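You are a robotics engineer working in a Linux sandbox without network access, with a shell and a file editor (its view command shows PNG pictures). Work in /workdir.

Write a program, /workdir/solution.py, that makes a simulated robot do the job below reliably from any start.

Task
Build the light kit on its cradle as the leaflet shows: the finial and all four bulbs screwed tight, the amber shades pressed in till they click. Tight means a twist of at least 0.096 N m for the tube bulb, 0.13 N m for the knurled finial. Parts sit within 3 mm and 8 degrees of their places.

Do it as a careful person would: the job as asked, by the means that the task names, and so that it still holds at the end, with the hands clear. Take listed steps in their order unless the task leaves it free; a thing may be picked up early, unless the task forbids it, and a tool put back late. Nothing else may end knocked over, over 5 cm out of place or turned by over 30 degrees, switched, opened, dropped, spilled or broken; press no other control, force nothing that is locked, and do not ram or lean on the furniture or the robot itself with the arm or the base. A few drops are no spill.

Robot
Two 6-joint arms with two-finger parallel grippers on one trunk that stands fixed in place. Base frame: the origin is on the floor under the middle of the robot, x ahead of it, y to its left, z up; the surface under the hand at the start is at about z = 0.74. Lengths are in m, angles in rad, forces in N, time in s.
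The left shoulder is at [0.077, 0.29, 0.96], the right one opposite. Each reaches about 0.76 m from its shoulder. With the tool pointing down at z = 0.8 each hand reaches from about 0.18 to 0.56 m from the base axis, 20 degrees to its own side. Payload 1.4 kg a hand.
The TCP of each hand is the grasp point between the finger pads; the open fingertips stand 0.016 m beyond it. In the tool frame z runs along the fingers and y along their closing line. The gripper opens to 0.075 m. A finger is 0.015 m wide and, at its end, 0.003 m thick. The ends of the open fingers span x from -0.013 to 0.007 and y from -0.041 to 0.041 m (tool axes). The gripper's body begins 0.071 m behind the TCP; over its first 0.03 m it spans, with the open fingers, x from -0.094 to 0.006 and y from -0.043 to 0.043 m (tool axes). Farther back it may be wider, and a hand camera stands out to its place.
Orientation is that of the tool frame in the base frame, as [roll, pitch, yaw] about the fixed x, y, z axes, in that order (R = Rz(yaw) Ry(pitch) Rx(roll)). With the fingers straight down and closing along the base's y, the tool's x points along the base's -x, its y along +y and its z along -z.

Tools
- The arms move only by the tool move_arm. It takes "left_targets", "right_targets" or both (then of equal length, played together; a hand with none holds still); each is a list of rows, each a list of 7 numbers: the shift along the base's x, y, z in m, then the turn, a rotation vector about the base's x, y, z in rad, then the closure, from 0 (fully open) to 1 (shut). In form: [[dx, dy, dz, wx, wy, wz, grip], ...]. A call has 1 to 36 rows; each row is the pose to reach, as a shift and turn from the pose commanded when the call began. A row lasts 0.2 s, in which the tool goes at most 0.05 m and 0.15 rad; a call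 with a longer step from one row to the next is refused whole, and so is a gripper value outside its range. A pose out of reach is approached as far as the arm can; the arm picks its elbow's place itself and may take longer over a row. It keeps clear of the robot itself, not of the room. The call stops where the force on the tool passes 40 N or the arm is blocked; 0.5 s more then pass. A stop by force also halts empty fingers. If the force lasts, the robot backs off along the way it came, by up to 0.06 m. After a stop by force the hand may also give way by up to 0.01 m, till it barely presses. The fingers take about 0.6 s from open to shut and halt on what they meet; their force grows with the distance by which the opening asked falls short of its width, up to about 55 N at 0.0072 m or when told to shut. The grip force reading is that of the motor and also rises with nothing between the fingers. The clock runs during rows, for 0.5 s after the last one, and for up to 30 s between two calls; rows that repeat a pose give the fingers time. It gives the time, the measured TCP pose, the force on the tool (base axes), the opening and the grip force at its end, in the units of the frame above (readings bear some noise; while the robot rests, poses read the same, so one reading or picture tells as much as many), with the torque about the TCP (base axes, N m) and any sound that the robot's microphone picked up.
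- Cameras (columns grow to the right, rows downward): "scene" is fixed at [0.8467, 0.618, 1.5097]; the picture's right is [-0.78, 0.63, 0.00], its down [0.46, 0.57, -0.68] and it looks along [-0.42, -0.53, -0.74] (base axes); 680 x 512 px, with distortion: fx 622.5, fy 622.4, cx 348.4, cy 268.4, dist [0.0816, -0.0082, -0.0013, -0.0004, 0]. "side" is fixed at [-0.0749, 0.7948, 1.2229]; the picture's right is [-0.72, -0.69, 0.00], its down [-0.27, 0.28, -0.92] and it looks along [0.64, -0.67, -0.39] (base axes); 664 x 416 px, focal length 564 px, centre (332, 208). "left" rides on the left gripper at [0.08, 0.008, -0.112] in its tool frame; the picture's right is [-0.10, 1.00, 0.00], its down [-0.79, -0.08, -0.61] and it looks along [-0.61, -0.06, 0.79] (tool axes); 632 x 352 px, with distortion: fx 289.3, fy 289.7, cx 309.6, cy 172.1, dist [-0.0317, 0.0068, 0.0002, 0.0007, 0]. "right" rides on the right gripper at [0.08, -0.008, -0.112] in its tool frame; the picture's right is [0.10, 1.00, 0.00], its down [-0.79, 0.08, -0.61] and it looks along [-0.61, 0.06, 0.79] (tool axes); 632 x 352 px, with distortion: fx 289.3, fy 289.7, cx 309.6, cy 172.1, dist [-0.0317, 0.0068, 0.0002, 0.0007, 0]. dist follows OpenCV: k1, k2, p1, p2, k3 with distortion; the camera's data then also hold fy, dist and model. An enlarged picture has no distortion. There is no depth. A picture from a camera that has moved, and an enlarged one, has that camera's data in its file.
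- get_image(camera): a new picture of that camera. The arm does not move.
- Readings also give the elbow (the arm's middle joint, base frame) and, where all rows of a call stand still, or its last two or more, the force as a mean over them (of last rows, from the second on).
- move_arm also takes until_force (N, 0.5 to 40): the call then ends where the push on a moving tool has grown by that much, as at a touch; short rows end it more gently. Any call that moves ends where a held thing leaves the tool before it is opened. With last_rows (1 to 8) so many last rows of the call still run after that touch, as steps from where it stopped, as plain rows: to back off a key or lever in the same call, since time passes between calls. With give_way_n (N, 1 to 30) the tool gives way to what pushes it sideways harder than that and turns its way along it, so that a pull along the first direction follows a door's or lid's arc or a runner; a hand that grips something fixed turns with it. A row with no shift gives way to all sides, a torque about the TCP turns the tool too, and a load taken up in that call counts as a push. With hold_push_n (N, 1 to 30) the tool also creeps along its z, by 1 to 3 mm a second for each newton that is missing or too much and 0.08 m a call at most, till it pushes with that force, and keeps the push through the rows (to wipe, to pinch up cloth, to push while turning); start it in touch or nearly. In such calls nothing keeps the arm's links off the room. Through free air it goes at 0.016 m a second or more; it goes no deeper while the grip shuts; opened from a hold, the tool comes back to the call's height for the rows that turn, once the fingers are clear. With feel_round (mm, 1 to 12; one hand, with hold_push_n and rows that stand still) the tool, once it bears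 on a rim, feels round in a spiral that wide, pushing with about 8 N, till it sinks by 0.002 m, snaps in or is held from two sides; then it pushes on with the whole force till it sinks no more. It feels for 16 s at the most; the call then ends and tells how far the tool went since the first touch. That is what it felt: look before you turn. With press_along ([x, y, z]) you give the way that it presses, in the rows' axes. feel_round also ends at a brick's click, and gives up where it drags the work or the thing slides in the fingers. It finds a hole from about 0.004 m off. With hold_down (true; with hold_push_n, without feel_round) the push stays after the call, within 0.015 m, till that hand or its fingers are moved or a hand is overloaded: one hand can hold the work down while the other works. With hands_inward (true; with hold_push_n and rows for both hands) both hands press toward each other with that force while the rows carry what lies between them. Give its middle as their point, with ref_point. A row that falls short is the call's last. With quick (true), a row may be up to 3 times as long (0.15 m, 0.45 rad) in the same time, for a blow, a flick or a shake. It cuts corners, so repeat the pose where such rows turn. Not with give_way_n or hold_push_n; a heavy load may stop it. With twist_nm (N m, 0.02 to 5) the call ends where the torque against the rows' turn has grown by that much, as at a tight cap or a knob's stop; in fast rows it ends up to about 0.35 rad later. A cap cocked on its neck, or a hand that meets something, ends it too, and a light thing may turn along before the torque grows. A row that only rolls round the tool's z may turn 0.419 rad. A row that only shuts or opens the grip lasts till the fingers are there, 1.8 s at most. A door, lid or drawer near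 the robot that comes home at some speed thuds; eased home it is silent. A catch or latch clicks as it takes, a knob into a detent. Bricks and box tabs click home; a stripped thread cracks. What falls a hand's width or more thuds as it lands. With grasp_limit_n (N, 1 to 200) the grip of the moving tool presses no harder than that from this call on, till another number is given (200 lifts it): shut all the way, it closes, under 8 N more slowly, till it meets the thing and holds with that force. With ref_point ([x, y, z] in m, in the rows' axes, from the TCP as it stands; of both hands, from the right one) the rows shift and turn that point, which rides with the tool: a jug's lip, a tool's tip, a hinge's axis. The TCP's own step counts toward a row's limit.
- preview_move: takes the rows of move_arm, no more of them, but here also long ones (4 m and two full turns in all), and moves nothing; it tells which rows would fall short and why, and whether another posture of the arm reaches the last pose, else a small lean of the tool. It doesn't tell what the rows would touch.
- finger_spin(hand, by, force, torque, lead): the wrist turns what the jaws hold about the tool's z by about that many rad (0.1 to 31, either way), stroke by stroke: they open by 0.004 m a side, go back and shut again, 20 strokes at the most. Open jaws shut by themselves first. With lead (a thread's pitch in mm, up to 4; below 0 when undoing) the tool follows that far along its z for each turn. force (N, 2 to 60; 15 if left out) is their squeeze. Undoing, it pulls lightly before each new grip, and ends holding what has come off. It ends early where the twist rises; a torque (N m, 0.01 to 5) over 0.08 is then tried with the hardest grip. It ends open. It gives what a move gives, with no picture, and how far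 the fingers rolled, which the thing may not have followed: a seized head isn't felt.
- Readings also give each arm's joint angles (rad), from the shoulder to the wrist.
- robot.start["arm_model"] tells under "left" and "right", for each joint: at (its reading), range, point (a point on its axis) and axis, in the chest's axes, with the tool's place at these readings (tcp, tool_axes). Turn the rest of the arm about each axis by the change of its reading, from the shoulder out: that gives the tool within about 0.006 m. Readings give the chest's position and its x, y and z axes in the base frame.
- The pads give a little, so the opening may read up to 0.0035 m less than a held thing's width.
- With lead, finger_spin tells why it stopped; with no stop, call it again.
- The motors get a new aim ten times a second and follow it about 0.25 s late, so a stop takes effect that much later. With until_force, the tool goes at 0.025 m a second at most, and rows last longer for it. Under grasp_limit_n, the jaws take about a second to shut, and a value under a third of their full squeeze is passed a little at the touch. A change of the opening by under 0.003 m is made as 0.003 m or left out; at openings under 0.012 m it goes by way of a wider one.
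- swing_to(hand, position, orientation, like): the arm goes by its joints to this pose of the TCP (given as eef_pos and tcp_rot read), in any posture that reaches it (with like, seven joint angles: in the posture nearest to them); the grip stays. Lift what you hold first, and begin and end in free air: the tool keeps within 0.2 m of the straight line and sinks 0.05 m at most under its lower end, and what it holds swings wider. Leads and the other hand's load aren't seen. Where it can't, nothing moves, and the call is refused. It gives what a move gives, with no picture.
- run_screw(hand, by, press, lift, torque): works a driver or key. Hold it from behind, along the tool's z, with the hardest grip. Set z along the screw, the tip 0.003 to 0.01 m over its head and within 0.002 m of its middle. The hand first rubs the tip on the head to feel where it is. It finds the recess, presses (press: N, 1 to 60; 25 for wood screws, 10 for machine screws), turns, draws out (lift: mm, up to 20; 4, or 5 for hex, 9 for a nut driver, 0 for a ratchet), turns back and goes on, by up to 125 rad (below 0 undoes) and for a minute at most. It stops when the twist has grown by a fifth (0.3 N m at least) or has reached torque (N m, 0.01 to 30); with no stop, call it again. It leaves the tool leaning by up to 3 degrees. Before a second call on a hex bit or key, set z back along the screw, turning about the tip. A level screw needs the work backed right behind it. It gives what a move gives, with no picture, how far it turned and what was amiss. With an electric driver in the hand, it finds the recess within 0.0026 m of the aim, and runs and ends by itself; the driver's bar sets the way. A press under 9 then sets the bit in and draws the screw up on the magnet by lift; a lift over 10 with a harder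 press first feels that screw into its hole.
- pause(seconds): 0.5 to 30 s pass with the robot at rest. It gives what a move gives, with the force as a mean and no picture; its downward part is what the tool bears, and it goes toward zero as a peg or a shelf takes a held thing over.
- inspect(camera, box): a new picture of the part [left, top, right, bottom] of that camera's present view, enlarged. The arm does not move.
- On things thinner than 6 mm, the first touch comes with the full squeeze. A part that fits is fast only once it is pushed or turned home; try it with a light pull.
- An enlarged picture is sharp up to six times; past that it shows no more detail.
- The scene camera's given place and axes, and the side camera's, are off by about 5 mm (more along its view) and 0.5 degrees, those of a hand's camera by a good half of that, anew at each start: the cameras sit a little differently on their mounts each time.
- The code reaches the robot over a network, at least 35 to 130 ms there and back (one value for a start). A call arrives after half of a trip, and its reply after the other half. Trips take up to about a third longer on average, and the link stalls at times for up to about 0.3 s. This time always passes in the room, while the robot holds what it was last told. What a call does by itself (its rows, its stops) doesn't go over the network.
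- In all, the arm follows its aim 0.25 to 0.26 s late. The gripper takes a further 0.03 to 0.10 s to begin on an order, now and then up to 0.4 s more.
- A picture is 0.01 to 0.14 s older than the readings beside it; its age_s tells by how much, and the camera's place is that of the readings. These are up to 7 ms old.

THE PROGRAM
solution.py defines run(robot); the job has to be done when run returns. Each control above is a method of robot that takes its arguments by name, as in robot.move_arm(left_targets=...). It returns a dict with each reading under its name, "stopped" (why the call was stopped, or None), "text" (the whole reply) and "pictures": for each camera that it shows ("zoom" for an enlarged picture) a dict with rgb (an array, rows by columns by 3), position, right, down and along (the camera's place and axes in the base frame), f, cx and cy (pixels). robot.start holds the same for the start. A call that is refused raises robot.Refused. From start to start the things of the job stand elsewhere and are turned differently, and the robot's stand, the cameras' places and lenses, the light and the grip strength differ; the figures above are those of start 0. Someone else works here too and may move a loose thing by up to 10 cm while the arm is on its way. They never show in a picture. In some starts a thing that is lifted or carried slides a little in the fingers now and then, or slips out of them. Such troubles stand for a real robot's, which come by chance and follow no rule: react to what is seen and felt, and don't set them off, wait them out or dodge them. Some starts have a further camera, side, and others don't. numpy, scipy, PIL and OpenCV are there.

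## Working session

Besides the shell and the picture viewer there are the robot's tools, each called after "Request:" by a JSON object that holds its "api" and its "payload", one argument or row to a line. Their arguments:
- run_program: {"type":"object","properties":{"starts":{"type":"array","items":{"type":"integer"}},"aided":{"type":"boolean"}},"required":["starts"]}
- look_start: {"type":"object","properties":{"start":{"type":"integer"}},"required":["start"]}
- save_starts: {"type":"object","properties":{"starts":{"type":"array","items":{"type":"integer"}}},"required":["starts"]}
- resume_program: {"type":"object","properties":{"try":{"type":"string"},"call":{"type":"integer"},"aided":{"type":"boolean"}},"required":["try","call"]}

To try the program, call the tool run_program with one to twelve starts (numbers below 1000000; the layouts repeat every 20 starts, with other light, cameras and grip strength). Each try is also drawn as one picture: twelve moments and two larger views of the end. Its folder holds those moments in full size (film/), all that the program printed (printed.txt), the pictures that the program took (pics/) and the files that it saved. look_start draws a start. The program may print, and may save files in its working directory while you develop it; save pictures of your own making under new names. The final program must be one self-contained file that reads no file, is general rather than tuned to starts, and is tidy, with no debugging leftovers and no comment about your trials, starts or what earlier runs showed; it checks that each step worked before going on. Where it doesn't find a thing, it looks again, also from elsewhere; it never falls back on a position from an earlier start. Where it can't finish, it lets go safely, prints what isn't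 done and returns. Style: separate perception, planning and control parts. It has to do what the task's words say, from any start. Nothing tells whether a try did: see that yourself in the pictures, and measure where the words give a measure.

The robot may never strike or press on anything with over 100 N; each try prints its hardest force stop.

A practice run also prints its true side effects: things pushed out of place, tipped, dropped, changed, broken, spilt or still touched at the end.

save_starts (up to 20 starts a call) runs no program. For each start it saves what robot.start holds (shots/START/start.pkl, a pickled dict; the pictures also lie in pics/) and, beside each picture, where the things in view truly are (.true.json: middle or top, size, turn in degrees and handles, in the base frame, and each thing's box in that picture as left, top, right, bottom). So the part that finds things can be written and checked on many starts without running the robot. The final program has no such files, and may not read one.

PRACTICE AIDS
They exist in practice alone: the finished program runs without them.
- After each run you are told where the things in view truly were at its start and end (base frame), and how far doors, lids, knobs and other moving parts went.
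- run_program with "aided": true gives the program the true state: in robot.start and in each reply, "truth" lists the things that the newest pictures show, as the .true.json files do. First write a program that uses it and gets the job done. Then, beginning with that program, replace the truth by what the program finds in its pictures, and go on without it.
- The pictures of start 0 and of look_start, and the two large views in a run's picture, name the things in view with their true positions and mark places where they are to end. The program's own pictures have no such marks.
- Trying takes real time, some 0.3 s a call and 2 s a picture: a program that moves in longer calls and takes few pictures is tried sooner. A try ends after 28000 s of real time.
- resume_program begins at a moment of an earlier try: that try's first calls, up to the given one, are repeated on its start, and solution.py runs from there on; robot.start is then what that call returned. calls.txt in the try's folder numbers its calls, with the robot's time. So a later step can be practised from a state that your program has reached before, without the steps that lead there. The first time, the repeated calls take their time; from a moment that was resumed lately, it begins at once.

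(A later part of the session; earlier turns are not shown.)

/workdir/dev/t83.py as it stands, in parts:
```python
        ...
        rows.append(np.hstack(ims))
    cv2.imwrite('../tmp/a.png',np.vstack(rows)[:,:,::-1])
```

Request:
{"api": "run_program", "payload": {
  "starts": [123,124,125,126,127,128,129,130,131,132,133,134]
}}

```text
start 123: the program ran to its end; ended at 1682 s after 1218 calls; force stops 0; side effects: none; picture: runs/040_start123/film.png
truly, at the start (base frame, m): shade cup middle [0.593, -0.02, 0.755], turned -90.0 degrees; socket sleeve middle [0.413, 0.47, 0.766], turned -90.0 degrees; shade cup middle [0.593, -0.11, 0.755], turned -90.0 degrees; socket sleeve middle [0.413, 0.412, 0.766], turned -90.0 degrees; shade cup middle [0.503, -0.02, 0.755], turned -90.0 degrees; socket sleeve middle [0.413, 0.354, 0.766], turned -90.0 degrees; shade cup middle [0.503, -0.11, 0.755], turned -90.0 degrees; socket sleeve middle [0.413, 0.296, 0.766], turned -90.0 degrees; center cap middle [0.383, 0.16, 0.756], turned -90.0 degrees; finial neck middle [0.383, 0.228, 0.76], turned -90.0 degrees; tube bulb middle [0.413, 0.035, 0.79], turned 90.0 degrees; amber shade middle [0.593, 0.43, 0.799], turned 90.0 degrees; tube bulb middle [0.413, -0.028, 0.79], turned 90.0 degrees; amber shade middle [0.593, 0.335, 0.799], turned 90.0 degrees; tube bulb middle [0.413, -0.091, 0.79], turned 90.0 degrees; amber shade middle [0.498, 0.43, 0.799], turned 90.0 degrees
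truly, at the end (base frame, m): shade cup middle [0.45, 0.234, 0.801], turned -14.0 degrees; socket sleeve middle [0.597, 0.086, 0.815], turned -133.0 degrees; shade cup middle [0.448, 0.086, 0.801], turned -75.0 degrees; socket sleeve middle [0.598, 0.235, 0.815], turned -109.0 degrees; shade cup middle [0.597, 0.085, 0.801], turned -100.0 degrees; socket sleeve middle [0.449, 0.234, 0.815], turned -89.0 degrees; shade cup middle [0.598, 0.234, 0.801], turned 7.0 degrees; socket sleeve middle [0.448, 0.086, 0.815], turned -131.0 degrees; center cap middle [0.523, 0.16, 0.808], turned -81.0 degrees; finial neck middle [0.523, 0.161, 0.826], turned -94.0 degrees; tube bulb middle [0.449, 0.235, 0.856], turned -89.0 degrees; amber shade middle [0.598, 0.234, 0.848], turned 50.0 degrees; tube bulb middle [0.448, 0.086, 0.856], turned -166.0 degrees; amber shade middle [0.45, 0.234, 0.848], turned 74.0 degrees; tube bulb middle [0.597, 0.234, 0.856], turned -179.0 degrees; amber shade middle [0.597, 0.085, 0.848], turned 59.0 degrees
Done: cap
Done: neck
Done: finial
Done: far right cup
Done: far left cup
Done: near right cup
Done: near left cup
Done: far right sleeve
Done: far left sleeve
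Done: near right sleeve
Done: near left sleeve
Done: far right bulb
Done: far left bulb
Done: near right bulb
Done: near left bulb
Done: far right shade
Done: far left shade
Done: near right shade
Done: near left shade
The light kit is built.

start 124: the program ran to its end; ended at 1856 s after 1275 calls; force stops 0; side effects: none; picture: runs/040_start124/film.png
truly, at the start (base frame, m): shade cup middle [0.593, -0.02, 0.755], turned -90.0 degrees; socket sleeve middle [0.413, 0.47, 0.766], turned -90.0 degrees; shade cup middle [0.593, -0.11, 0.755], turned -90.0 degrees; socket sleeve middle [0.413, 0.412, 0.766], turned -90.0 degrees; shade cup middle [0.503, -0.02, 0.755], turned -90.0 degrees; socket sleeve middle [0.413, 0.354, 0.766], turned -90.0 degrees; shade cup middle [0.503, -0.11, 0.755], turned -90.0 degrees; socket sleeve middle [0.413, 0.296, 0.766], turned -90.0 degrees; center cap middle [0.383, 0.16, 0.756], turned -90.0 degrees; finial neck middle [0.383, 0.228, 0.76], turned -90.0 degrees; tube bulb middle [0.413, 0.035, 0.79], turned 90.0 degrees; amber shade middle [0.593, 0.43, 0.799], turned 90.0 degrees; tube bulb middle [0.413, -0.028, 0.79], turned 90.0 degrees; amber shade middle [0.593, 0.335, 0.799], turned 90.0 degrees; tube bulb middle [0.413, -0.091, 0.79], turned 90.0 degrees; amber shade middle [0.498, 0.43, 0.799], turned 90.0 degrees
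truly, at the end (base frame, m): shade cup middle [0.596, 0.234, 0.801], turned -46.0 degrees; socket sleeve middle [0.596, 0.087, 0.815], turned -133.0 degrees; shade cup middle [0.448, 0.086, 0.801], turned -65.0 degrees; socket sleeve middle [0.596, 0.235, 0.815], turned -114.0 degrees; shade cup middle [0.597, 0.086, 0.801], turned -79.0 degrees; socket sleeve middle [0.449, 0.235, 0.815], turned -89.0 degrees; shade cup middle [0.448, 0.235, 0.801], turned -54.0 degrees; socket sleeve middle [0.448, 0.086, 0.815], turned -129.0 degrees; center cap middle [0.521, 0.161, 0.808], turned -86.0 degrees; finial neck middle [0.522, 0.161, 0.826], turned -107.0 degrees; tube bulb middle [0.448, 0.235, 0.856], turned -88.0 degrees; amber shade middle [0.596, 0.234, 0.848], turned 50.0 degrees; tube bulb middle [0.448, 0.087, 0.856], turned -145.0 degrees; amber shade middle [0.448, 0.086, 0.848], turned 54.0 degrees; tube bulb middle [0.597, 0.235, 0.856], turned -170.0 degrees; amber shade middle [0.597, 0.086, 0.848], turned 56.0 degrees
Done: cap
Done: neck
Setback: the finial left the fingers
Done: finial
Setback: the cup left the fingers
Done: far right cup
Done: far left cup
Done: near right cup
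Done: near left cup
Done: far right sleeve
Done: far left sleeve
Done: near right sleeve
Done: near left sleeve
Done: far right bulb
Done: far left bulb
Done: near right bulb
Done: near left bulb
Done: far right shade
Done: far left shade
Setback: the shade slid in the fingers
Done: near right shade
Done: near left shade
The light kit is built.

start 125: the program ran to its end; ended at 1721 s after 1197 calls; force stops 0; side effects: none; picture: runs/040_start125/film.png
truly, at the start (base frame, m): shade cup middle [0.593, -0.02, 0.755], turned -90.0 degrees; socket sleeve middle [0.413, 0.47, 0.766], turned -90.0 degrees; shade cup middle [0.593, -0.11, 0.755], turned -90.0 degrees; socket sleeve middle [0.413, 0.412, 0.766], turned -90.0 degrees; shade cup middle [0.503, -0.02, 0.755], turned -90.0 degrees; socket sleeve middle [0.413, 0.354, 0.766], turned -90.0 degrees; shade cup middle [0.503, -0.11, 0.755], turned -90.0 degrees; socket sleeve middle [0.413, 0.296, 0.766], turned -90.0 degrees; center cap middle [0.383, 0.16, 0.756], turned -90.0 degrees; finial neck middle [0.383, 0.228, 0.76], turned -90.0 degrees; tube bulb middle [0.413, 0.035, 0.79], turned 90.0 degrees; amber shade middle [0.593, 0.43, 0.799], turned 90.0 degrees; tube bulb middle [0.413, -0.028, 0.79], turned 90.0 degrees; amber shade middle [0.593, 0.335, 0.799], turned 90.0 degrees; tube bulb middle [0.413, -0.091, 0.79], turned 90.0 degrees; amber shade middle [0.498, 0.43, 0.799], turned 90.0 degrees
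truly, at the end (base frame, m): shade cup middle [0.449, 0.236, 0.801], turned -14.0 degrees; socket sleeve middle [0.596, 0.085, 0.815], turned -134.0 degrees; shade cup middle [0.449, 0.086, 0.801], turned -64.0 degrees; socket sleeve middle [0.598, 0.234, 0.815], turned -118.0 degrees; shade cup middle [0.597, 0.085, 0.801], turned -100.0 degrees; socket sleeve middle [0.45, 0.235, 0.815], turned -84.0 degrees; shade cup middle [0.598, 0.234, 0.801], turned 13.0 degrees; socket sleeve middle [0.449, 0.086, 0.815], turned -131.0 degrees; center cap middle [0.524, 0.161, 0.808], turned -81.0 degrees; finial neck middle [0.524, 0.161, 0.826], turned -96.0 degrees; tube bulb middle [0.449, 0.235, 0.856], turned -87.0 degrees; amber shade middle [0.598, 0.234, 0.848], turned 45.0 degrees; tube bulb middle [0.448, 0.087, 0.856], turned -145.0 degrees; amber shade middle [0.449, 0.086, 0.848], turned 55.0 degrees; tube bulb middle [0.598, 0.234, 0.856], turned -166.0 degrees; amber shade middle [0.597, 0.085, 0.848], turned 59.0 degrees
Done: cap
Done: neck
Done: finial
Done: far right cup
Done: far left cup
Done: near right cup
Done: near left cup
Done: far right sleeve
Done: far left sleeve
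Done: near right sleeve
Done: near left sleeve
Done: far right bulb
Done: far left bulb
Done: near right bulb
Done: near left bulb
Done: far right shade
Setback: the shade isn't where it should be
Done: far left shade
Done: near right shade
Done: near left shade
The light kit is built.

start 126: the program ran to its end; ended at 1757 s after 1238 calls; force stops 0; side effects: none; picture: runs/040_start126/film.png
truly, at the start (base frame, m): shade cup middle [0.593, -0.02, 0.755], turned -90.0 degrees; socket sleeve middle [0.413, 0.47, 0.766], turned -90.0 degrees; shade cup middle [0.593, -0.11, 0.755], turned -90.0 degrees; socket sleeve middle [0.413, 0.412, 0.766], turned -90.0 degrees; shade cup middle [0.503, -0.02, 0.755], turned -90.0 degrees; socket sleeve middle [0.413, 0.354, 0.766], turned -90.0 degrees; shade cup middle [0.503, -0.11, 0.755], turned -90.0 degrees; socket sleeve middle [0.413, 0.296, 0.766], turned -90.0 degrees; center cap middle [0.383, 0.16, 0.756], turned -90.0 degrees; finial neck middle [0.383, 0.228, 0.76], turned -90.0 degrees; tube bulb middle [0.413, 0.035, 0.79], turned 90.0 degrees; amber shade middle [0.593, 0.43, 0.799], turned 90.0 degrees; tube bulb middle [0.413, -0.028, 0.79], turned 90.0 degrees; amber shade middle [0.593, 0.335, 0.799], turned 90.0 degrees; tube bulb middle [0.413, -0.091, 0.79], turned 90.0 degrees; amber shade middle [0.498, 0.43, 0.799], turned 90.0 degrees
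truly, at the end (base frame, m): shade cup middle [0.449, 0.235, 0.801], turned -24.0 degrees; socket sleeve middle [0.596, 0.086, 0.815], turned -136.0 degrees; shade cup middle [0.448, 0.087, 0.801], turned -75.0 degrees; socket sleeve middle [0.598, 0.235, 0.815], turned -110.0 degrees; shade cup middle [0.597, 0.086, 0.801], turned -100.0 degrees; socket sleeve middle [0.449, 0.235, 0.815], turned -89.0 degrees; shade cup middle [0.598, 0.234, 0.801], turned 19.0 degrees; socket sleeve middle [0.448, 0.087, 0.815], turned -126.0 degrees; center cap middle [0.523, 0.161, 0.808], turned -81.0 degrees; finial neck middle [0.522, 0.161, 0.826], turned -102.0 degrees; tube bulb middle [0.449, 0.235, 0.856], turned -85.0 degrees; amber shade middle [0.598, 0.234, 0.848], turned 52.0 degrees; tube bulb middle [0.448, 0.087, 0.856], turned -155.0 degrees; amber shade middle [0.449, 0.235, 0.848], turned 75.0 degrees; tube bulb middle [0.597, 0.235, 0.856], turned -174.0 degrees; amber shade middle [0.597, 0.086, 0.848], turned 59.0 degrees
Done: cap
Done: neck
Setback: the finial isn't where it should be
Done: finial
Done: far right cup
Done: far left cup
Done: near right cup
Done: near left cup
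Done: far right sleeve
Done: far left sleeve
Done: near right sleeve
Done: near left sleeve
Done: far right bulb
Done: far left bulb
Done: near right bulb
Done: near left bulb
Done: far right shade
Done: far left shade
Done: near right shade
Done: near left shade
The light kit is built.

start 127: the program ran to its end; ended at 1790 s after 1225 calls; force stops 0; side effects: none; picture: runs/040_start127/film.png
truly, at the start (base frame, m): shade cup middle [0.593, -0.02, 0.755], turned -90.0 degrees; socket sleeve middle [0.413, 0.47, 0.766], turned -90.0 degrees; shade cup middle [0.593, -0.11, 0.755], turned -90.0 degrees; socket sleeve middle [0.413, 0.412, 0.766], turned -90.0 degrees; shade cup middle [0.503, -0.02, 0.755], turned -90.0 degrees; socket sleeve middle [0.413, 0.354, 0.766], turned -90.0 degrees; shade cup middle [0.503, -0.11, 0.755], turned -90.0 degrees; socket sleeve middle [0.413, 0.296, 0.766], turned -90.0 degrees; center cap middle [0.383, 0.16, 0.756], turned -90.0 degrees; finial neck middle [0.383, 0.228, 0.76], turned -90.0 degrees; tube bulb middle [0.413, 0.035, 0.79], turned 90.0 degrees; amber shade middle [0.593, 0.43, 0.799], turned 90.0 degrees; tube bulb middle [0.413, -0.028, 0.79], turned 90.0 degrees; amber shade middle [0.593, 0.335, 0.799], turned 90.0 degrees; tube bulb middle [0.413, -0.091, 0.79], turned 90.0 degrees; amber shade middle [0.498, 0.43, 0.799], turned 90.0 degrees
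truly, at the end (base frame, m): shade cup middle [0.45, 0.235, 0.801], turned -19.0 degrees; socket sleeve middle [0.597, 0.086, 0.815], turned -134.0 degrees; shade cup middle [0.449, 0.086, 0.801], turned -65.0 degrees; socket sleeve middle [0.598, 0.235, 0.815], turned -115.0 degrees; shade cup middle [0.598, 0.086, 0.801], turned -100.0 degrees; socket sleeve middle [0.45, 0.235, 0.815], turned -89.0 degrees; shade cup middle [0.599, 0.235, 0.801], turned 14.0 degrees; socket sleeve middle [0.448, 0.086, 0.815], turned -81.0 degrees; center cap middle [0.524, 0.16, 0.808], turned -81.0 degrees; finial neck middle [0.523, 0.161, 0.826], turned -98.0 degrees; tube bulb middle [0.449, 0.235, 0.856], turned -92.0 degrees; amber shade middle [0.599, 0.235, 0.848], turned 51.0 degrees; tube bulb middle [0.449, 0.087, 0.856], turned -146.0 degrees; amber shade middle [0.45, 0.235, 0.848], turned 75.0 degrees; tube bulb middle [0.598, 0.235, 0.856], turned -169.0 degrees; amber shade middle [0.598, 0.086, 0.848], turned 59.0 degrees
Done: cap
Done: neck
Done: finial
Done: far right cup
Done: far left cup
Done: near right cup
Done: near left cup
Done: far right sleeve
Done: far left sleeve
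Done: near right sleeve
Done: near left sleeve
Done: far right bulb
Done: far left bulb
Done: near right bulb
Done: near left bulb
Done: far right shade
Done: far left shade
Done: near right shade
Done: near left shade
The light kit is built.

start 128: the program ran to its end; ended at 1684 s after 1210 calls; force stops 0; side effects: none; picture: runs/040_start128/film.png
truly, at the start (base frame, m): shade cup middle [0.593, -0.02, 0.755], turned -90.0 degrees; socket sleeve middle [0.413, 0.47, 0.766], turned -90.0 degrees; shade cup middle [0.593, -0.11, 0.755], turned -90.0 degrees; socket sleeve middle [0.413, 0.412, 0.766], turned -90.0 degrees; shade cup middle [0.503, -0.02, 0.755], turned -90.0 degrees; socket sleeve middle [0.413, 0.354, 0.766], turned -90.0 degrees; shade cup middle [0.503, -0.11, 0.755], turned -90.0 degrees; socket sleeve middle [0.413, 0.296, 0.766], turned -90.0 degrees; center cap middle [0.383, 0.16, 0.756], turned -90.0 degrees; finial neck middle [0.383, 0.228, 0.76], turned -90.0 degrees; tube bulb middle [0.413, 0.035, 0.79], turned 90.0 degrees; amber shade middle [0.593, 0.43, 0.799], turned 90.0 degrees; tube bulb middle [0.413, -0.028, 0.79], turned 90.0 degrees; amber shade middle [0.593, 0.335, 0.799], turned 90.0 degrees; tube bulb middle [0.413, -0.091, 0.79], turned 90.0 degrees; amber shade middle [0.498, 0.43, 0.799], turned 90.0 degrees
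truly, at the end (base frame, m): shade cup middle [0.449, 0.236, 0.801], turned -8.0 degrees; socket sleeve middle [0.597, 0.086, 0.815], turned -133.0 degrees; shade cup middle [0.449, 0.087, 0.801], turned -75.0 degrees; socket sleeve middle [0.597, 0.234, 0.815], turned -110.0 degrees; shade cup middle [0.598, 0.086, 0.801], turned -98.0 degrees; socket sleeve middle [0.449, 0.235, 0.815], turned -88.0 degrees; shade cup middle [0.598, 0.234, 0.801], turned 6.0 degrees; socket sleeve middle [0.449, 0.087, 0.815], turned -131.0 degrees; center cap middle [0.524, 0.16, 0.808], turned -80.0 degrees; finial neck middle [0.523, 0.16, 0.826], turned -92.0 degrees; tube bulb middle [0.449, 0.235, 0.856], turned -80.0 degrees; amber shade middle [0.598, 0.234, 0.848], turned 48.0 degrees; tube bulb middle [0.448, 0.087, 0.856], turned -165.0 degrees; amber shade middle [0.449, 0.087, 0.848], turned 55.0 degrees; tube bulb middle [0.598, 0.234, 0.856], turned -175.0 degrees; amber shade middle [0.598, 0.086, 0.848], turned 59.0 degrees
Done: cap
Done: neck
Done: finial
Done: far right cup
Done: far left cup
Done: near right cup
Done: near left cup
Done: far right sleeve
Done: far left sleeve
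Done: near right sleeve
Done: near left sleeve
Done: far right bulb
Done: far left bulb
Done: near right bulb
Done: near left bulb
Done: far right shade
Done: far left shade
Done: near right shade
Done: near left shade
The light kit is built.

start 129: the program ran to its end; ended at 1754 s after 1277 calls; force stops 0; side effects: none; picture: runs/040_start129/film.png
truly, at the start (base frame, m): shade cup middle [0.593, -0.02, 0.755], turned -90.0 degrees; socket sleeve middle [0.413, 0.47, 0.766], turned -90.0 degrees; shade cup middle [0.593, -0.11, 0.755], turned -90.0 degrees; socket sleeve middle [0.413, 0.412, 0.766], turned -90.0 degrees; shade cup middle [0.503, -0.02, 0.755], turned -90.0 degrees; socket sleeve middle [0.413, 0.354, 0.766], turned -90.0 degrees; shade cup middle [0.503, -0.11, 0.755], turned -90.0 degrees; socket sleeve middle [0.413, 0.296, 0.766], turned -90.0 degrees; center cap middle [0.383, 0.16, 0.756], turned -90.0 degrees; finial neck middle [0.383, 0.228, 0.76], turned -90.0 degrees; tube bulb middle [0.413, 0.035, 0.79], turned 90.0 degrees; amber shade middle [0.593, 0.43, 0.799], turned 90.0 degrees; tube bulb middle [0.413, -0.028, 0.79], turned 90.0 degrees; amber shade middle [0.593, 0.335, 0.799], turned 90.0 degrees; tube bulb middle [0.413, -0.091, 0.79], turned 90.0 degrees; amber shade middle [0.498, 0.43, 0.799], turned 90.0 degrees
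truly, at the end (base frame, m): shade cup middle [0.447, 0.234, 0.801], turned -17.0 degrees; socket sleeve middle [0.596, 0.086, 0.815], turned -131.0 degrees; shade cup middle [0.449, 0.086, 0.801], turned -75.0 degrees; socket sleeve middle [0.597, 0.234, 0.815], turned -115.0 degrees; shade cup middle [0.597, 0.086, 0.801], turned -99.0 degrees; socket sleeve middle [0.447, 0.235, 0.815], turned -89.0 degrees; shade cup middle [0.597, 0.234, 0.801], turned 13.0 degrees; socket sleeve middle [0.448, 0.086, 0.815], turned -136.0 degrees; center cap middle [0.522, 0.16, 0.808], turned -80.0 degrees; finial neck middle [0.522, 0.16, 0.826], turned -96.0 degrees; tube bulb middle [0.448, 0.235, 0.856], turned -85.0 degrees; amber shade middle [0.597, 0.234, 0.848], turned 51.0 degrees; tube bulb middle [0.448, 0.086, 0.856], turned -145.0 degrees; amber shade middle [0.449, 0.086, 0.848], turned 54.0 degrees; tube bulb middle [0.596, 0.235, 0.856], turned -169.0 degrees; amber shade middle [0.597, 0.086, 0.848], turned 59.0 degrees
Done: cap
Done: neck
Done: finial
Setback: the cup left the fingers
Done: far right cup
Done: far left cup
Done: near right cup
Done: near left cup
Done: far right sleeve
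Done: far left sleeve
Done: near right sleeve
Done: near left sleeve
Done: far right bulb
Done: far left bulb
Done: near right bulb
Done: near left bulb
Done: far right shade
Done: far left shade
Done: near right shade
Done: near left shade
The light kit is built.

start 130: the program ran to its end; ended at 1690 s after 1222 calls; force stops 0; side effects: none; picture: runs/040_start130/film.png
truly, at the start (base frame, m): shade cup middle [0.593, -0.02, 0.755], turned -90.0 degrees; socket sleeve middle [0.413, 0.47, 0.766], turned -90.0 degrees; shade cup middle [0.593, -0.11, 0.755], turned -90.0 degrees; socket sleeve middle [0.413, 0.412, 0.766], turned -90.0 degrees; shade cup middle [0.503, -0.02, 0.755], turned -90.0 degrees; socket sleeve middle [0.413, 0.354, 0.766], turned -90.0 degrees; shade cup middle [0.503, -0.11, 0.755], turned -90.0 degrees; socket sleeve middle [0.413, 0.296, 0.766], turned -90.0 degrees; center cap middle [0.383, 0.16, 0.756], turned -90.0 degrees; finial neck middle [0.383, 0.228, 0.76], turned -90.0 degrees; tube bulb middle [0.413, 0.035, 0.79], turned 90.0 degrees; amber shade middle [0.593, 0.43, 0.799], turned 90.0 degrees; tube bulb middle [0.413, -0.028, 0.79], turned 90.0 degrees; amber shade middle [0.593, 0.335, 0.799], turned 90.0 degrees; tube bulb middle [0.413, -0.091, 0.79], turned 90.0 degrees; amber shade middle [0.498, 0.43, 0.799], turned 90.0 degrees
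truly, at the end (base frame, m): shade cup middle [0.449, 0.235, 0.801], turned -84.0 degrees; socket sleeve middle [0.596, 0.087, 0.815], turned -132.0 degrees; shade cup middle [0.448, 0.087, 0.801], turned -75.0 degrees; socket sleeve middle [0.597, 0.235, 0.815], turned -115.0 degrees; shade cup middle [0.597, 0.235, 0.801], turned -8.0 degrees; socket sleeve middle [0.448, 0.087, 0.815], turned -114.0 degrees; shade cup middle [0.596, 0.087, 0.801], turned -28.0 degrees; socket sleeve middle [0.449, 0.235, 0.815], turned -99.0 degrees; center cap middle [0.522, 0.161, 0.808], turned -80.0 degrees; finial neck middle [0.522, 0.162, 0.826], turned -100.0 degrees; tube bulb middle [0.448, 0.235, 0.856], turned -90.0 degrees; amber shade middle [0.596, 0.087, 0.848], turned 39.0 degrees; tube bulb middle [0.448, 0.087, 0.856], turned -140.0 degrees; amber shade middle [0.597, 0.235, 0.848], turned 61.0 degrees; tube bulb middle [0.597, 0.235, 0.856], turned -174.0 degrees; amber shade middle [0.448, 0.087, 0.848], turned 45.0 degrees
Done: cap
Done: neck
Done: finial
Done: far right cup
Done: far left cup
Done: near right cup
Done: near left cup
Done: far right sleeve
Setback: a part has been moved
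Done: far left sleeve
Done: near right sleeve
Done: near left sleeve
Done: far right bulb
Done: far left bulb
Done: near right bulb
Done: near left bulb
Done: far right shade
Done: far left shade
Done: near right shade
Done: near left shade
The light kit is built.

start 131: the program ran to its end; ended at 1700 s after 1238 calls; force stops 0; side effects: none; picture: runs/040_start131/film.png
truly, at the start (base frame, m): shade cup middle [0.593, -0.02, 0.755], turned -90.0 degrees; socket sleeve middle [0.413, 0.47, 0.766], turned -90.0 degrees; shade cup middle [0.593, -0.11, 0.755], turned -90.0 degrees; socket sleeve middle [0.413, 0.412, 0.766], turned -90.0 degrees; shade cup middle [0.503, -0.02, 0.755], turned -90.0 degrees; socket sleeve middle [0.413, 0.354, 0.766], turned -90.0 degrees; shade cup middle [0.503, -0.11, 0.755], turned -90.0 degrees; socket sleeve middle [0.413, 0.296, 0.766], turned -90.0 degrees; center cap middle [0.383, 0.16, 0.756], turned -90.0 degrees; finial neck middle [0.383, 0.228, 0.76], turned -90.0 degrees; tube bulb middle [0.413, 0.035, 0.79], turned 90.0 degrees; amber shade middle [0.593, 0.43, 0.799], turned 90.0 degrees; tube bulb middle [0.413, -0.028, 0.79], turned 90.0 degrees; amber shade middle [0.593, 0.335, 0.799], turned 90.0 degrees; tube bulb middle [0.413, -0.091, 0.79], turned 90.0 degrees; amber shade middle [0.498, 0.43, 0.799], turned 90.0 degrees
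truly, at the end (base frame, m): shade cup middle [0.45, 0.235, 0.801], turned -16.0 degrees; socket sleeve middle [0.597, 0.086, 0.815], turned -136.0 degrees; shade cup middle [0.449, 0.086, 0.801], turned -67.0 degrees; socket sleeve middle [0.598, 0.234, 0.815], turned -115.0 degrees; shade cup middle [0.596, 0.086, 0.801], turned -99.0 degrees; socket sleeve middle [0.449, 0.235, 0.815], turned -92.0 degrees; shade cup middle [0.599, 0.235, 0.801], turned 15.0 degrees; socket sleeve middle [0.449, 0.087, 0.815], turned -146.0 degrees; center cap middle [0.524, 0.161, 0.808], turned -86.0 degrees; finial neck middle [0.524, 0.161, 0.826], turned -96.0 degrees; tube bulb middle [0.449, 0.235, 0.856], turned -85.0 degrees; amber shade middle [0.599, 0.235, 0.848], turned 50.0 degrees; tube bulb middle [0.449, 0.087, 0.856], turned -145.0 degrees; amber shade middle [0.45, 0.235, 0.848], turned 105.0 degrees; tube bulb middle [0.598, 0.234, 0.856], turned -169.0 degrees; amber shade middle [0.596, 0.086, 0.848], turned 59.0 degrees
Done: cap
Done: neck
Done: finial
Done: far right cup
Done: far left cup
Done: near right cup
Done: near left cup
Done: far right sleeve
Done: far left sleeve
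Done: near right sleeve
Done: near left sleeve
Done: far right bulb
Done: far left bulb
Done: near right bulb
Done: near left bulb
Done: far right shade
Done: far left shade
Done: near right shade
Done: near left shade
The light kit is built.

start 132: the program ran to its end; ended at 1726 s after 1271 calls; force stops 0; side effects: none; picture: runs/040_start132/film.png
truly, at the start (base frame, m): shade cup middle [0.593, -0.02, 0.755], turned -90.0 degrees; socket sleeve middle [0.413, 0.47, 0.766], turned -90.0 degrees; shade cup middle [0.593, -0.11, 0.755], turned -90.0 degrees; socket sleeve middle [0.413, 0.412, 0.766], turned -90.0 degrees; shade cup middle [0.503, -0.02, 0.755], turned -90.0 degrees; socket sleeve middle [0.413, 0.354, 0.766], turned -90.0 degrees; shade cup middle [0.503, -0.11, 0.755], turned -90.0 degrees; socket sleeve middle [0.413, 0.296, 0.766], turned -90.0 degrees; center cap middle [0.383, 0.16, 0.756], turned -90.0 degrees; finial neck middle [0.383, 0.228, 0.76], turned -90.0 degrees; tube bulb middle [0.413, 0.035, 0.79], turned 90.0 degrees; amber shade middle [0.593, 0.43, 0.799], turned 90.0 degrees; tube bulb middle [0.413, -0.028, 0.79], turned 90.0 degrees; amber shade middle [0.593, 0.335, 0.799], turned 90.0 degrees; tube bulb middle [0.413, -0.091, 0.79], turned 90.0 degrees; amber shade middle [0.498, 0.43, 0.799], turned 90.0 degrees
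truly, at the end (base frame, m): shade cup middle [0.448, 0.235, 0.801], turned -85.0 degrees; socket sleeve middle [0.595, 0.086, 0.815], turned -140.0 degrees; shade cup middle [0.447, 0.086, 0.801], turned -60.0 degrees; socket sleeve middle [0.595, 0.235, 0.815], turned -116.0 degrees; shade cup middle [0.595, 0.235, 0.801], turned -16.0 degrees; socket sleeve middle [0.448, 0.235, 0.815], turned -90.0 degrees; shade cup middle [0.596, 0.086, 0.801], turned -33.0 degrees; socket sleeve middle [0.447, 0.087, 0.815], turned -144.0 degrees; center cap middle [0.521, 0.16, 0.808], turned -86.0 degrees; finial neck middle [0.521, 0.161, 0.826], turned -101.0 degrees; tube bulb middle [0.448, 0.235, 0.856], turned -85.0 degrees; amber shade middle [0.596, 0.086, 0.848], turned 100.0 degrees; tube bulb middle [0.448, 0.086, 0.856], turned -145.0 degrees; amber shade middle [0.448, 0.235, 0.848], turned 105.0 degrees; tube bulb middle [0.596, 0.235, 0.856], turned -174.0 degrees; amber shade middle [0.595, 0.235, 0.848], turned 50.0 degrees
Done: cap
Done: neck
Done: finial
Done: far right cup
Done: far left cup
Done: near right cup
Done: near left cup
Done: far right sleeve
Done: far left sleeve
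Done: near right sleeve
Done: near left sleeve
Setback: the left hand is off its line
Done: far right bulb
Setback: the left hand is off its line
Done: far left bulb
Done: near right bulb
Done: near left bulb
Done: far right shade
Done: far left shade
Done: near right shade
Done: near left shade
The light kit is built.

start 133: the program ran to its end; ended at 1671 s after 1195 calls; force stops 0; side effects: none; picture: runs/040_start133/film.png
truly, at the start (base frame, m): shade cup middle [0.593, -0.02, 0.755], turned -90.0 degrees; socket sleeve middle [0.413, 0.47, 0.766], turned -90.0 degrees; shade cup middle [0.593, -0.11, 0.755], turned -90.0 degrees; socket sleeve middle [0.413, 0.412, 0.766], turned -90.0 degrees; shade cup middle [0.503, -0.02, 0.755], turned -90.0 degrees; socket sleeve middle [0.413, 0.354, 0.766], turned -90.0 degrees; shade cup middle [0.503, -0.11, 0.755], turned -90.0 degrees; socket sleeve middle [0.413, 0.296, 0.766], turned -90.0 degrees; center cap middle [0.383, 0.16, 0.756], turned -90.0 degrees; finial neck middle [0.383, 0.228, 0.76], turned -90.0 degrees; tube bulb middle [0.413, 0.035, 0.79], turned 90.0 degrees; amber shade middle [0.593, 0.43, 0.799], turned 90.0 degrees; tube bulb middle [0.413, -0.028, 0.79], turned 90.0 degrees; amber shade middle [0.593, 0.335, 0.799], turned 90.0 degrees; tube bulb middle [0.413, -0.091, 0.79], turned 90.0 degrees; amber shade middle [0.498, 0.43, 0.799], turned 90.0 degrees
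truly, at the end (base frame, m): shade cup middle [0.449, 0.235, 0.801], turned -17.0 degrees; socket sleeve middle [0.596, 0.086, 0.815], turned -136.0 degrees; shade cup middle [0.449, 0.086, 0.801], turned -65.0 degrees; socket sleeve middle [0.596, 0.235, 0.815], turned -114.0 degrees; shade cup middle [0.597, 0.086, 0.801], turned -102.0 degrees; socket sleeve middle [0.448, 0.235, 0.815], turned -89.0 degrees; shade cup middle [0.596, 0.235, 0.801], turned 15.0 degrees; socket sleeve middle [0.448, 0.086, 0.815], turned -129.0 degrees; center cap middle [0.523, 0.162, 0.808], turned -80.0 degrees; finial neck middle [0.523, 0.161, 0.826], turned -95.0 degrees; tube bulb middle [0.448, 0.235, 0.856], turned 46.0 degrees; amber shade middle [0.596, 0.235, 0.848], turned 51.0 degrees; tube bulb middle [0.448, 0.087, 0.856], turned -144.0 degrees; amber shade middle [0.449, 0.086, 0.848], turned 55.0 degrees; tube bulb middle [0.597, 0.235, 0.856], turned -166.0 degrees; amber shade middle [0.597, 0.086, 0.848], turned 58.0 degrees
Done: cap
Done: neck
Done: finial
Done: far right cup
Done: far left cup
Done: near right cup
Done: near left cup
Done: far right sleeve
Done: far left sleeve
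Done: near right sleeve
Done: near left sleeve
Done: far right bulb
Done: far left bulb
Done: near right bulb
Done: near left bulb
Done: far right shade
Done: far left shade
Done: near right shade
Done: near left shade
The light kit is built.

start 134: the program ran to its end; ended at 1649 s after 1174 calls; force stops 0; side effects: none; picture: runs/040_start134/film.png
truly, at the start (base frame, m): shade cup middle [0.593, -0.02, 0.755], turned -90.0 degrees; socket sleeve middle [0.413, 0.47, 0.766], turned -90.0 degrees; shade cup middle [0.593, -0.11, 0.755], turned -90.0 degrees; socket sleeve middle [0.413, 0.412, 0.766], turned -90.0 degrees; shade cup middle [0.503, -0.02, 0.755], turned -90.0 degrees; socket sleeve middle [0.413, 0.354, 0.766], turned -90.0 degrees; shade cup middle [0.503, -0.11, 0.755], turned -90.0 degrees; socket sleeve middle [0.413, 0.296, 0.766], turned -90.0 degrees; center cap middle [0.383, 0.16, 0.756], turned -90.0 degrees; finial neck middle [0.383, 0.228, 0.76], turned -90.0 degrees; tube bulb middle [0.413, 0.035, 0.79], turned 90.0 degrees; amber shade middle [0.593, 0.43, 0.799], turned 90.0 degrees; tube bulb middle [0.413, -0.028, 0.79], turned 90.0 degrees; amber shade middle [0.593, 0.335, 0.799], turned 90.0 degrees; tube bulb middle [0.413, -0.091, 0.79], turned 90.0 degrees; amber shade middle [0.498, 0.43, 0.799], turned 90.0 degrees
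truly, at the end (base frame, m): shade cup middle [0.449, 0.234, 0.801], turned -16.0 degrees; socket sleeve middle [0.597, 0.086, 0.815], turned -139.0 degrees; shade cup middle [0.449, 0.086, 0.801], turned -75.0 degrees; socket sleeve middle [0.597, 0.234, 0.815], turned -115.0 degrees; shade cup middle [0.597, 0.086, 0.801], turned -100.0 degrees; socket sleeve middle [0.449, 0.235, 0.815], turned -89.0 degrees; shade cup middle [0.597, 0.234, 0.801], turned 15.0 degrees; socket sleeve middle [0.449, 0.086, 0.815], turned -148.0 degrees; center cap middle [0.523, 0.16, 0.808], turned -80.0 degrees; finial neck middle [0.523, 0.16, 0.826], turned -95.0 degrees; tube bulb middle [0.448, 0.234, 0.856], turned -85.0 degrees; amber shade middle [0.597, 0.234, 0.848], turned 55.0 degrees; tube bulb middle [0.448, 0.086, 0.856], turned -151.0 degrees; amber shade middle [0.449, 0.234, 0.848], turned 74.0 degrees; tube bulb middle [0.596, 0.234, 0.856], turned -170.0 degrees; amber shade middle [0.597, 0.086, 0.848], turned 59.0 degrees
Done: cap
Done: neck
Done: finial
Done: far right cup
Done: far left cup
Done: near right cup
Done: near left cup
Done: far right sleeve
Done: far left sleeve
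Done: near right sleeve
Done: near left sleeve
Done: far right bulb
Done: far left bulb
Done: near right bulb
Done: near left bulb
Done: far right shade
Done: far left shade
Done: near right shade
Done: near left shade
The light kit is built.
```

```bash
cd /workdir; cmp solution.py solution_final_040.bak && echo same; ls runs/040_start133 runs/040_start133/film; sed -n '1,6p;255,262p' runs/040_start133/calls.txt | cut -c1-260; python3 - <<'E'
import cv2,glob,numpy as np
ims=[]
for s in range(123,135):
    f=sorted(glob.glob(f'runs/040_start{s}/film/*'))
    f=[x for x in f if 'scene' in x] or f
    im=cv2.imread(f[-1]); h,w=im.shape[:2]
    c=cv2.resize(im[int(h*.3):int(h*.82),int(w*.26):int(w*.68)],(400,372),interpolation=cv2.INTER_CUBIC)
    cv2.putText(c,str(s),(5,22),0,.7,(0,0,255),2); ims.append(c)
cv2.imwrite('tmp/a.png',np.vstack([np.hstack(ims[i:i+4]) for i in (0,4,8)]))
E
```

```text
same
runs/040_start133:
calls.txt
film
film.png
pics
printed.txt
solution.py

runs/040_start133/film:
00_0s.png
01_45s.png
02_98s.png
03_164s.png
04_267s.png
05_414s.png
06_569s.png
07_748s.png
08_924s.png
09_1140s.png
10_1411s.png
11_1671s.png
1 3.1 s move_arm
2 6.4 s move_arm
3 6.4 s get_image
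4 9.2 s get_image
5 11.5 s get_image
6 11.8 s get_image
255 370.4 s get_image
256 370.6 s inspect
257 376.6 s move_arm
258 376.7 s get_image
259 377.0 s inspect
260 378.5 s move_arm
261 380.1 s move_arm
262 380.1 s get_image
```

View /workdir/tmp/a.png

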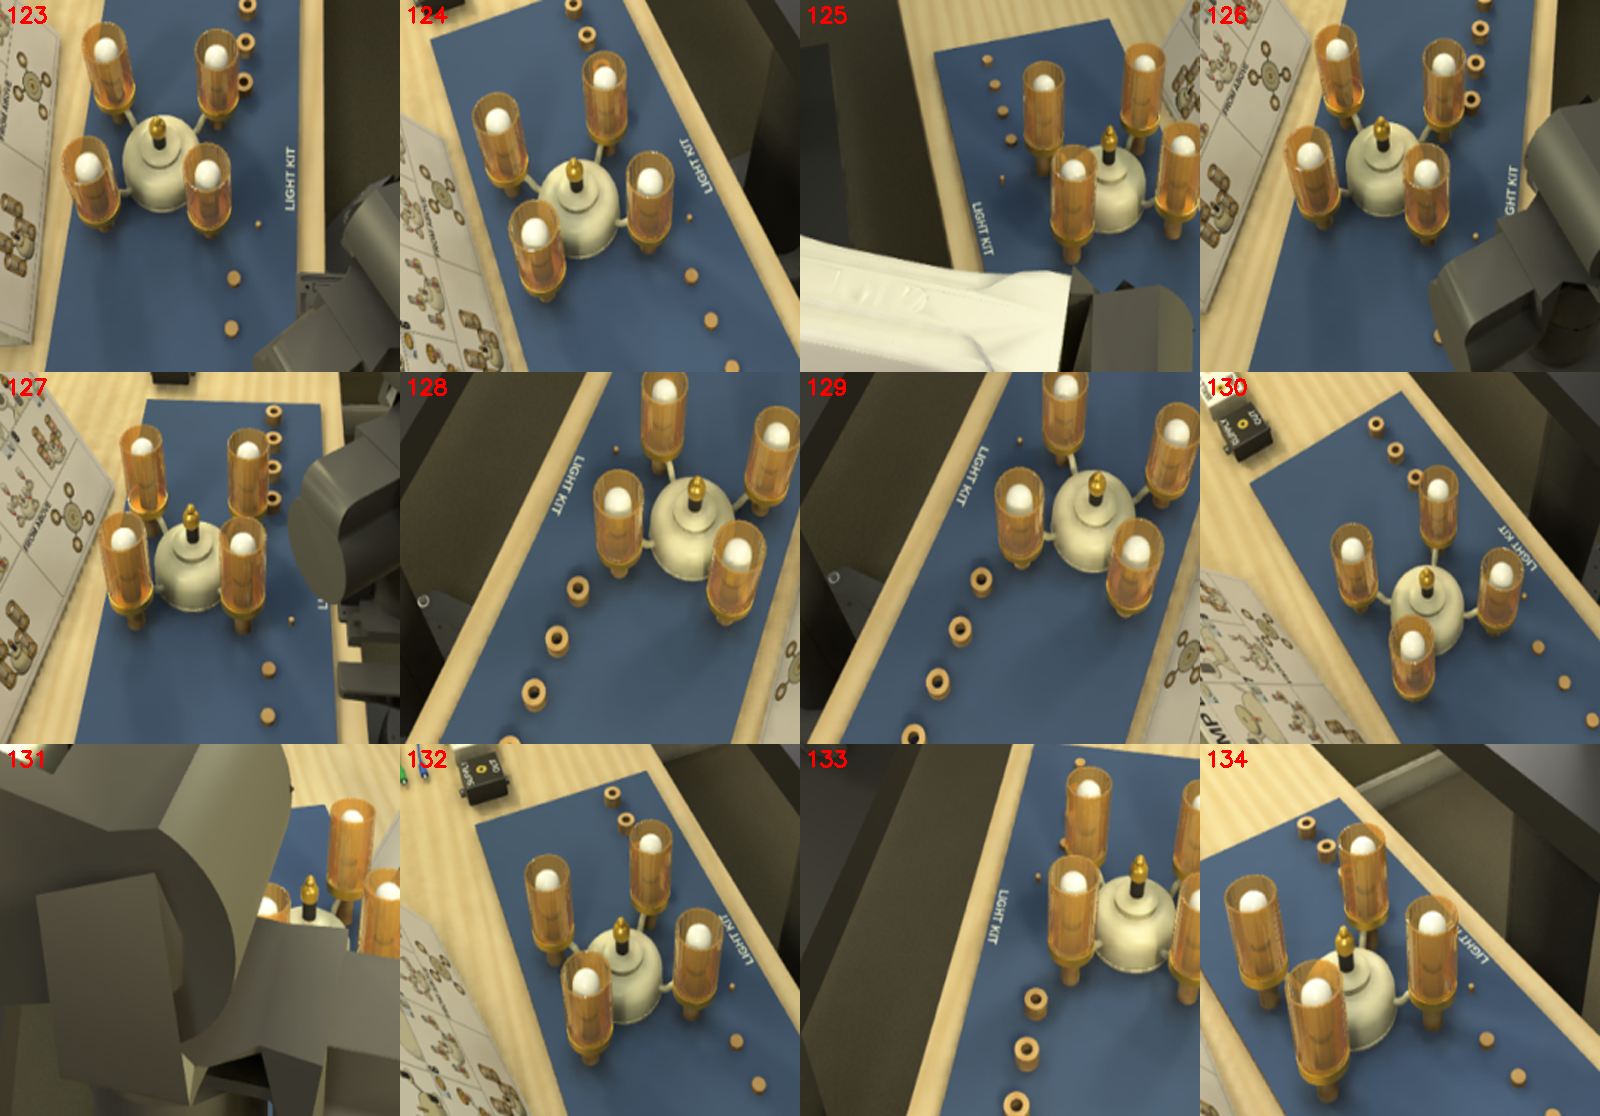

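```bash
cd /workdir && cmp solution.py solution_final_040.bak && echo same && wc -l solution.py && ls && ls -d */040_start13[13] 2>/dev/null; find / -maxdepth 4 -type d -name "040_start13[13]" 2>/dev/null
```

```text
same
2382 solution.py
__pycache__
dev
dev_bak_028
dev_bak_032
dev_bak_034
dev_bak_036
dev_bak_038
dev_bak_039
pics
runs
shots
solution.py
solution_final_040.bak
start0
tmp
runs/040_start131
runs/040_start133
/workdir/runs/040_start131
/workdir/runs/040_start133
```

```bash
cd /workdir && ls runs/040_start133 runs/040_start133/film runs/040_start131/film; ls runs/040_start133/pics | tail -8; ls runs/040_start131/pics | tail -8; cat runs/040_start133/printed.txt; echo ----; wc -l runs/040_start133/calls.txt; grep -n "finger_spin" runs/040_start133/calls.txt | cut -c1-260
```

```text
runs/040_start131/film:
00_0s.png
01_46s.png
02_101s.png
03_161s.png
04_272s.png
05_423s.png
06_584s.png
07_763s.png
08_950s.png
09_1177s.png
10_1449s.png
11_1700s.png

runs/040_start133:
calls.txt
film
film.png
pics
printed.txt
solution.py

runs/040_start133/film:
00_0s.png
01_45s.png
02_98s.png
03_164s.png
04_267s.png
05_414s.png
06_569s.png
07_748s.png
08_924s.png
09_1140s.png
10_1411s.png
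11_1671s.png
987_zoom.json
987_zoom.png
994_left.json
994_left.png
995_left.json
995_left.png
996_zoom.json
996_zoom.png
995_left.json
995_left.png
996_left.json
996_left.png
997_zoom.json
997_zoom.png
999_left.json
999_left.png
Done: cap
Done: neck
Done: finial
Done: far right cup
Done: far left cup
Done: near right cup
Done: near left cup
Done: far right sleeve
Done: far left sleeve
Done: near right sleeve
Done: near left sleeve
Done: far right bulb
Done: far left bulb
Done: near right bulb
Done: near left bulb
Done: far right shade
Done: far left shade
Done: near right shade
Done: near left shade
The light kit is built.
----
1195 runs/040_start133/calls.txt
```

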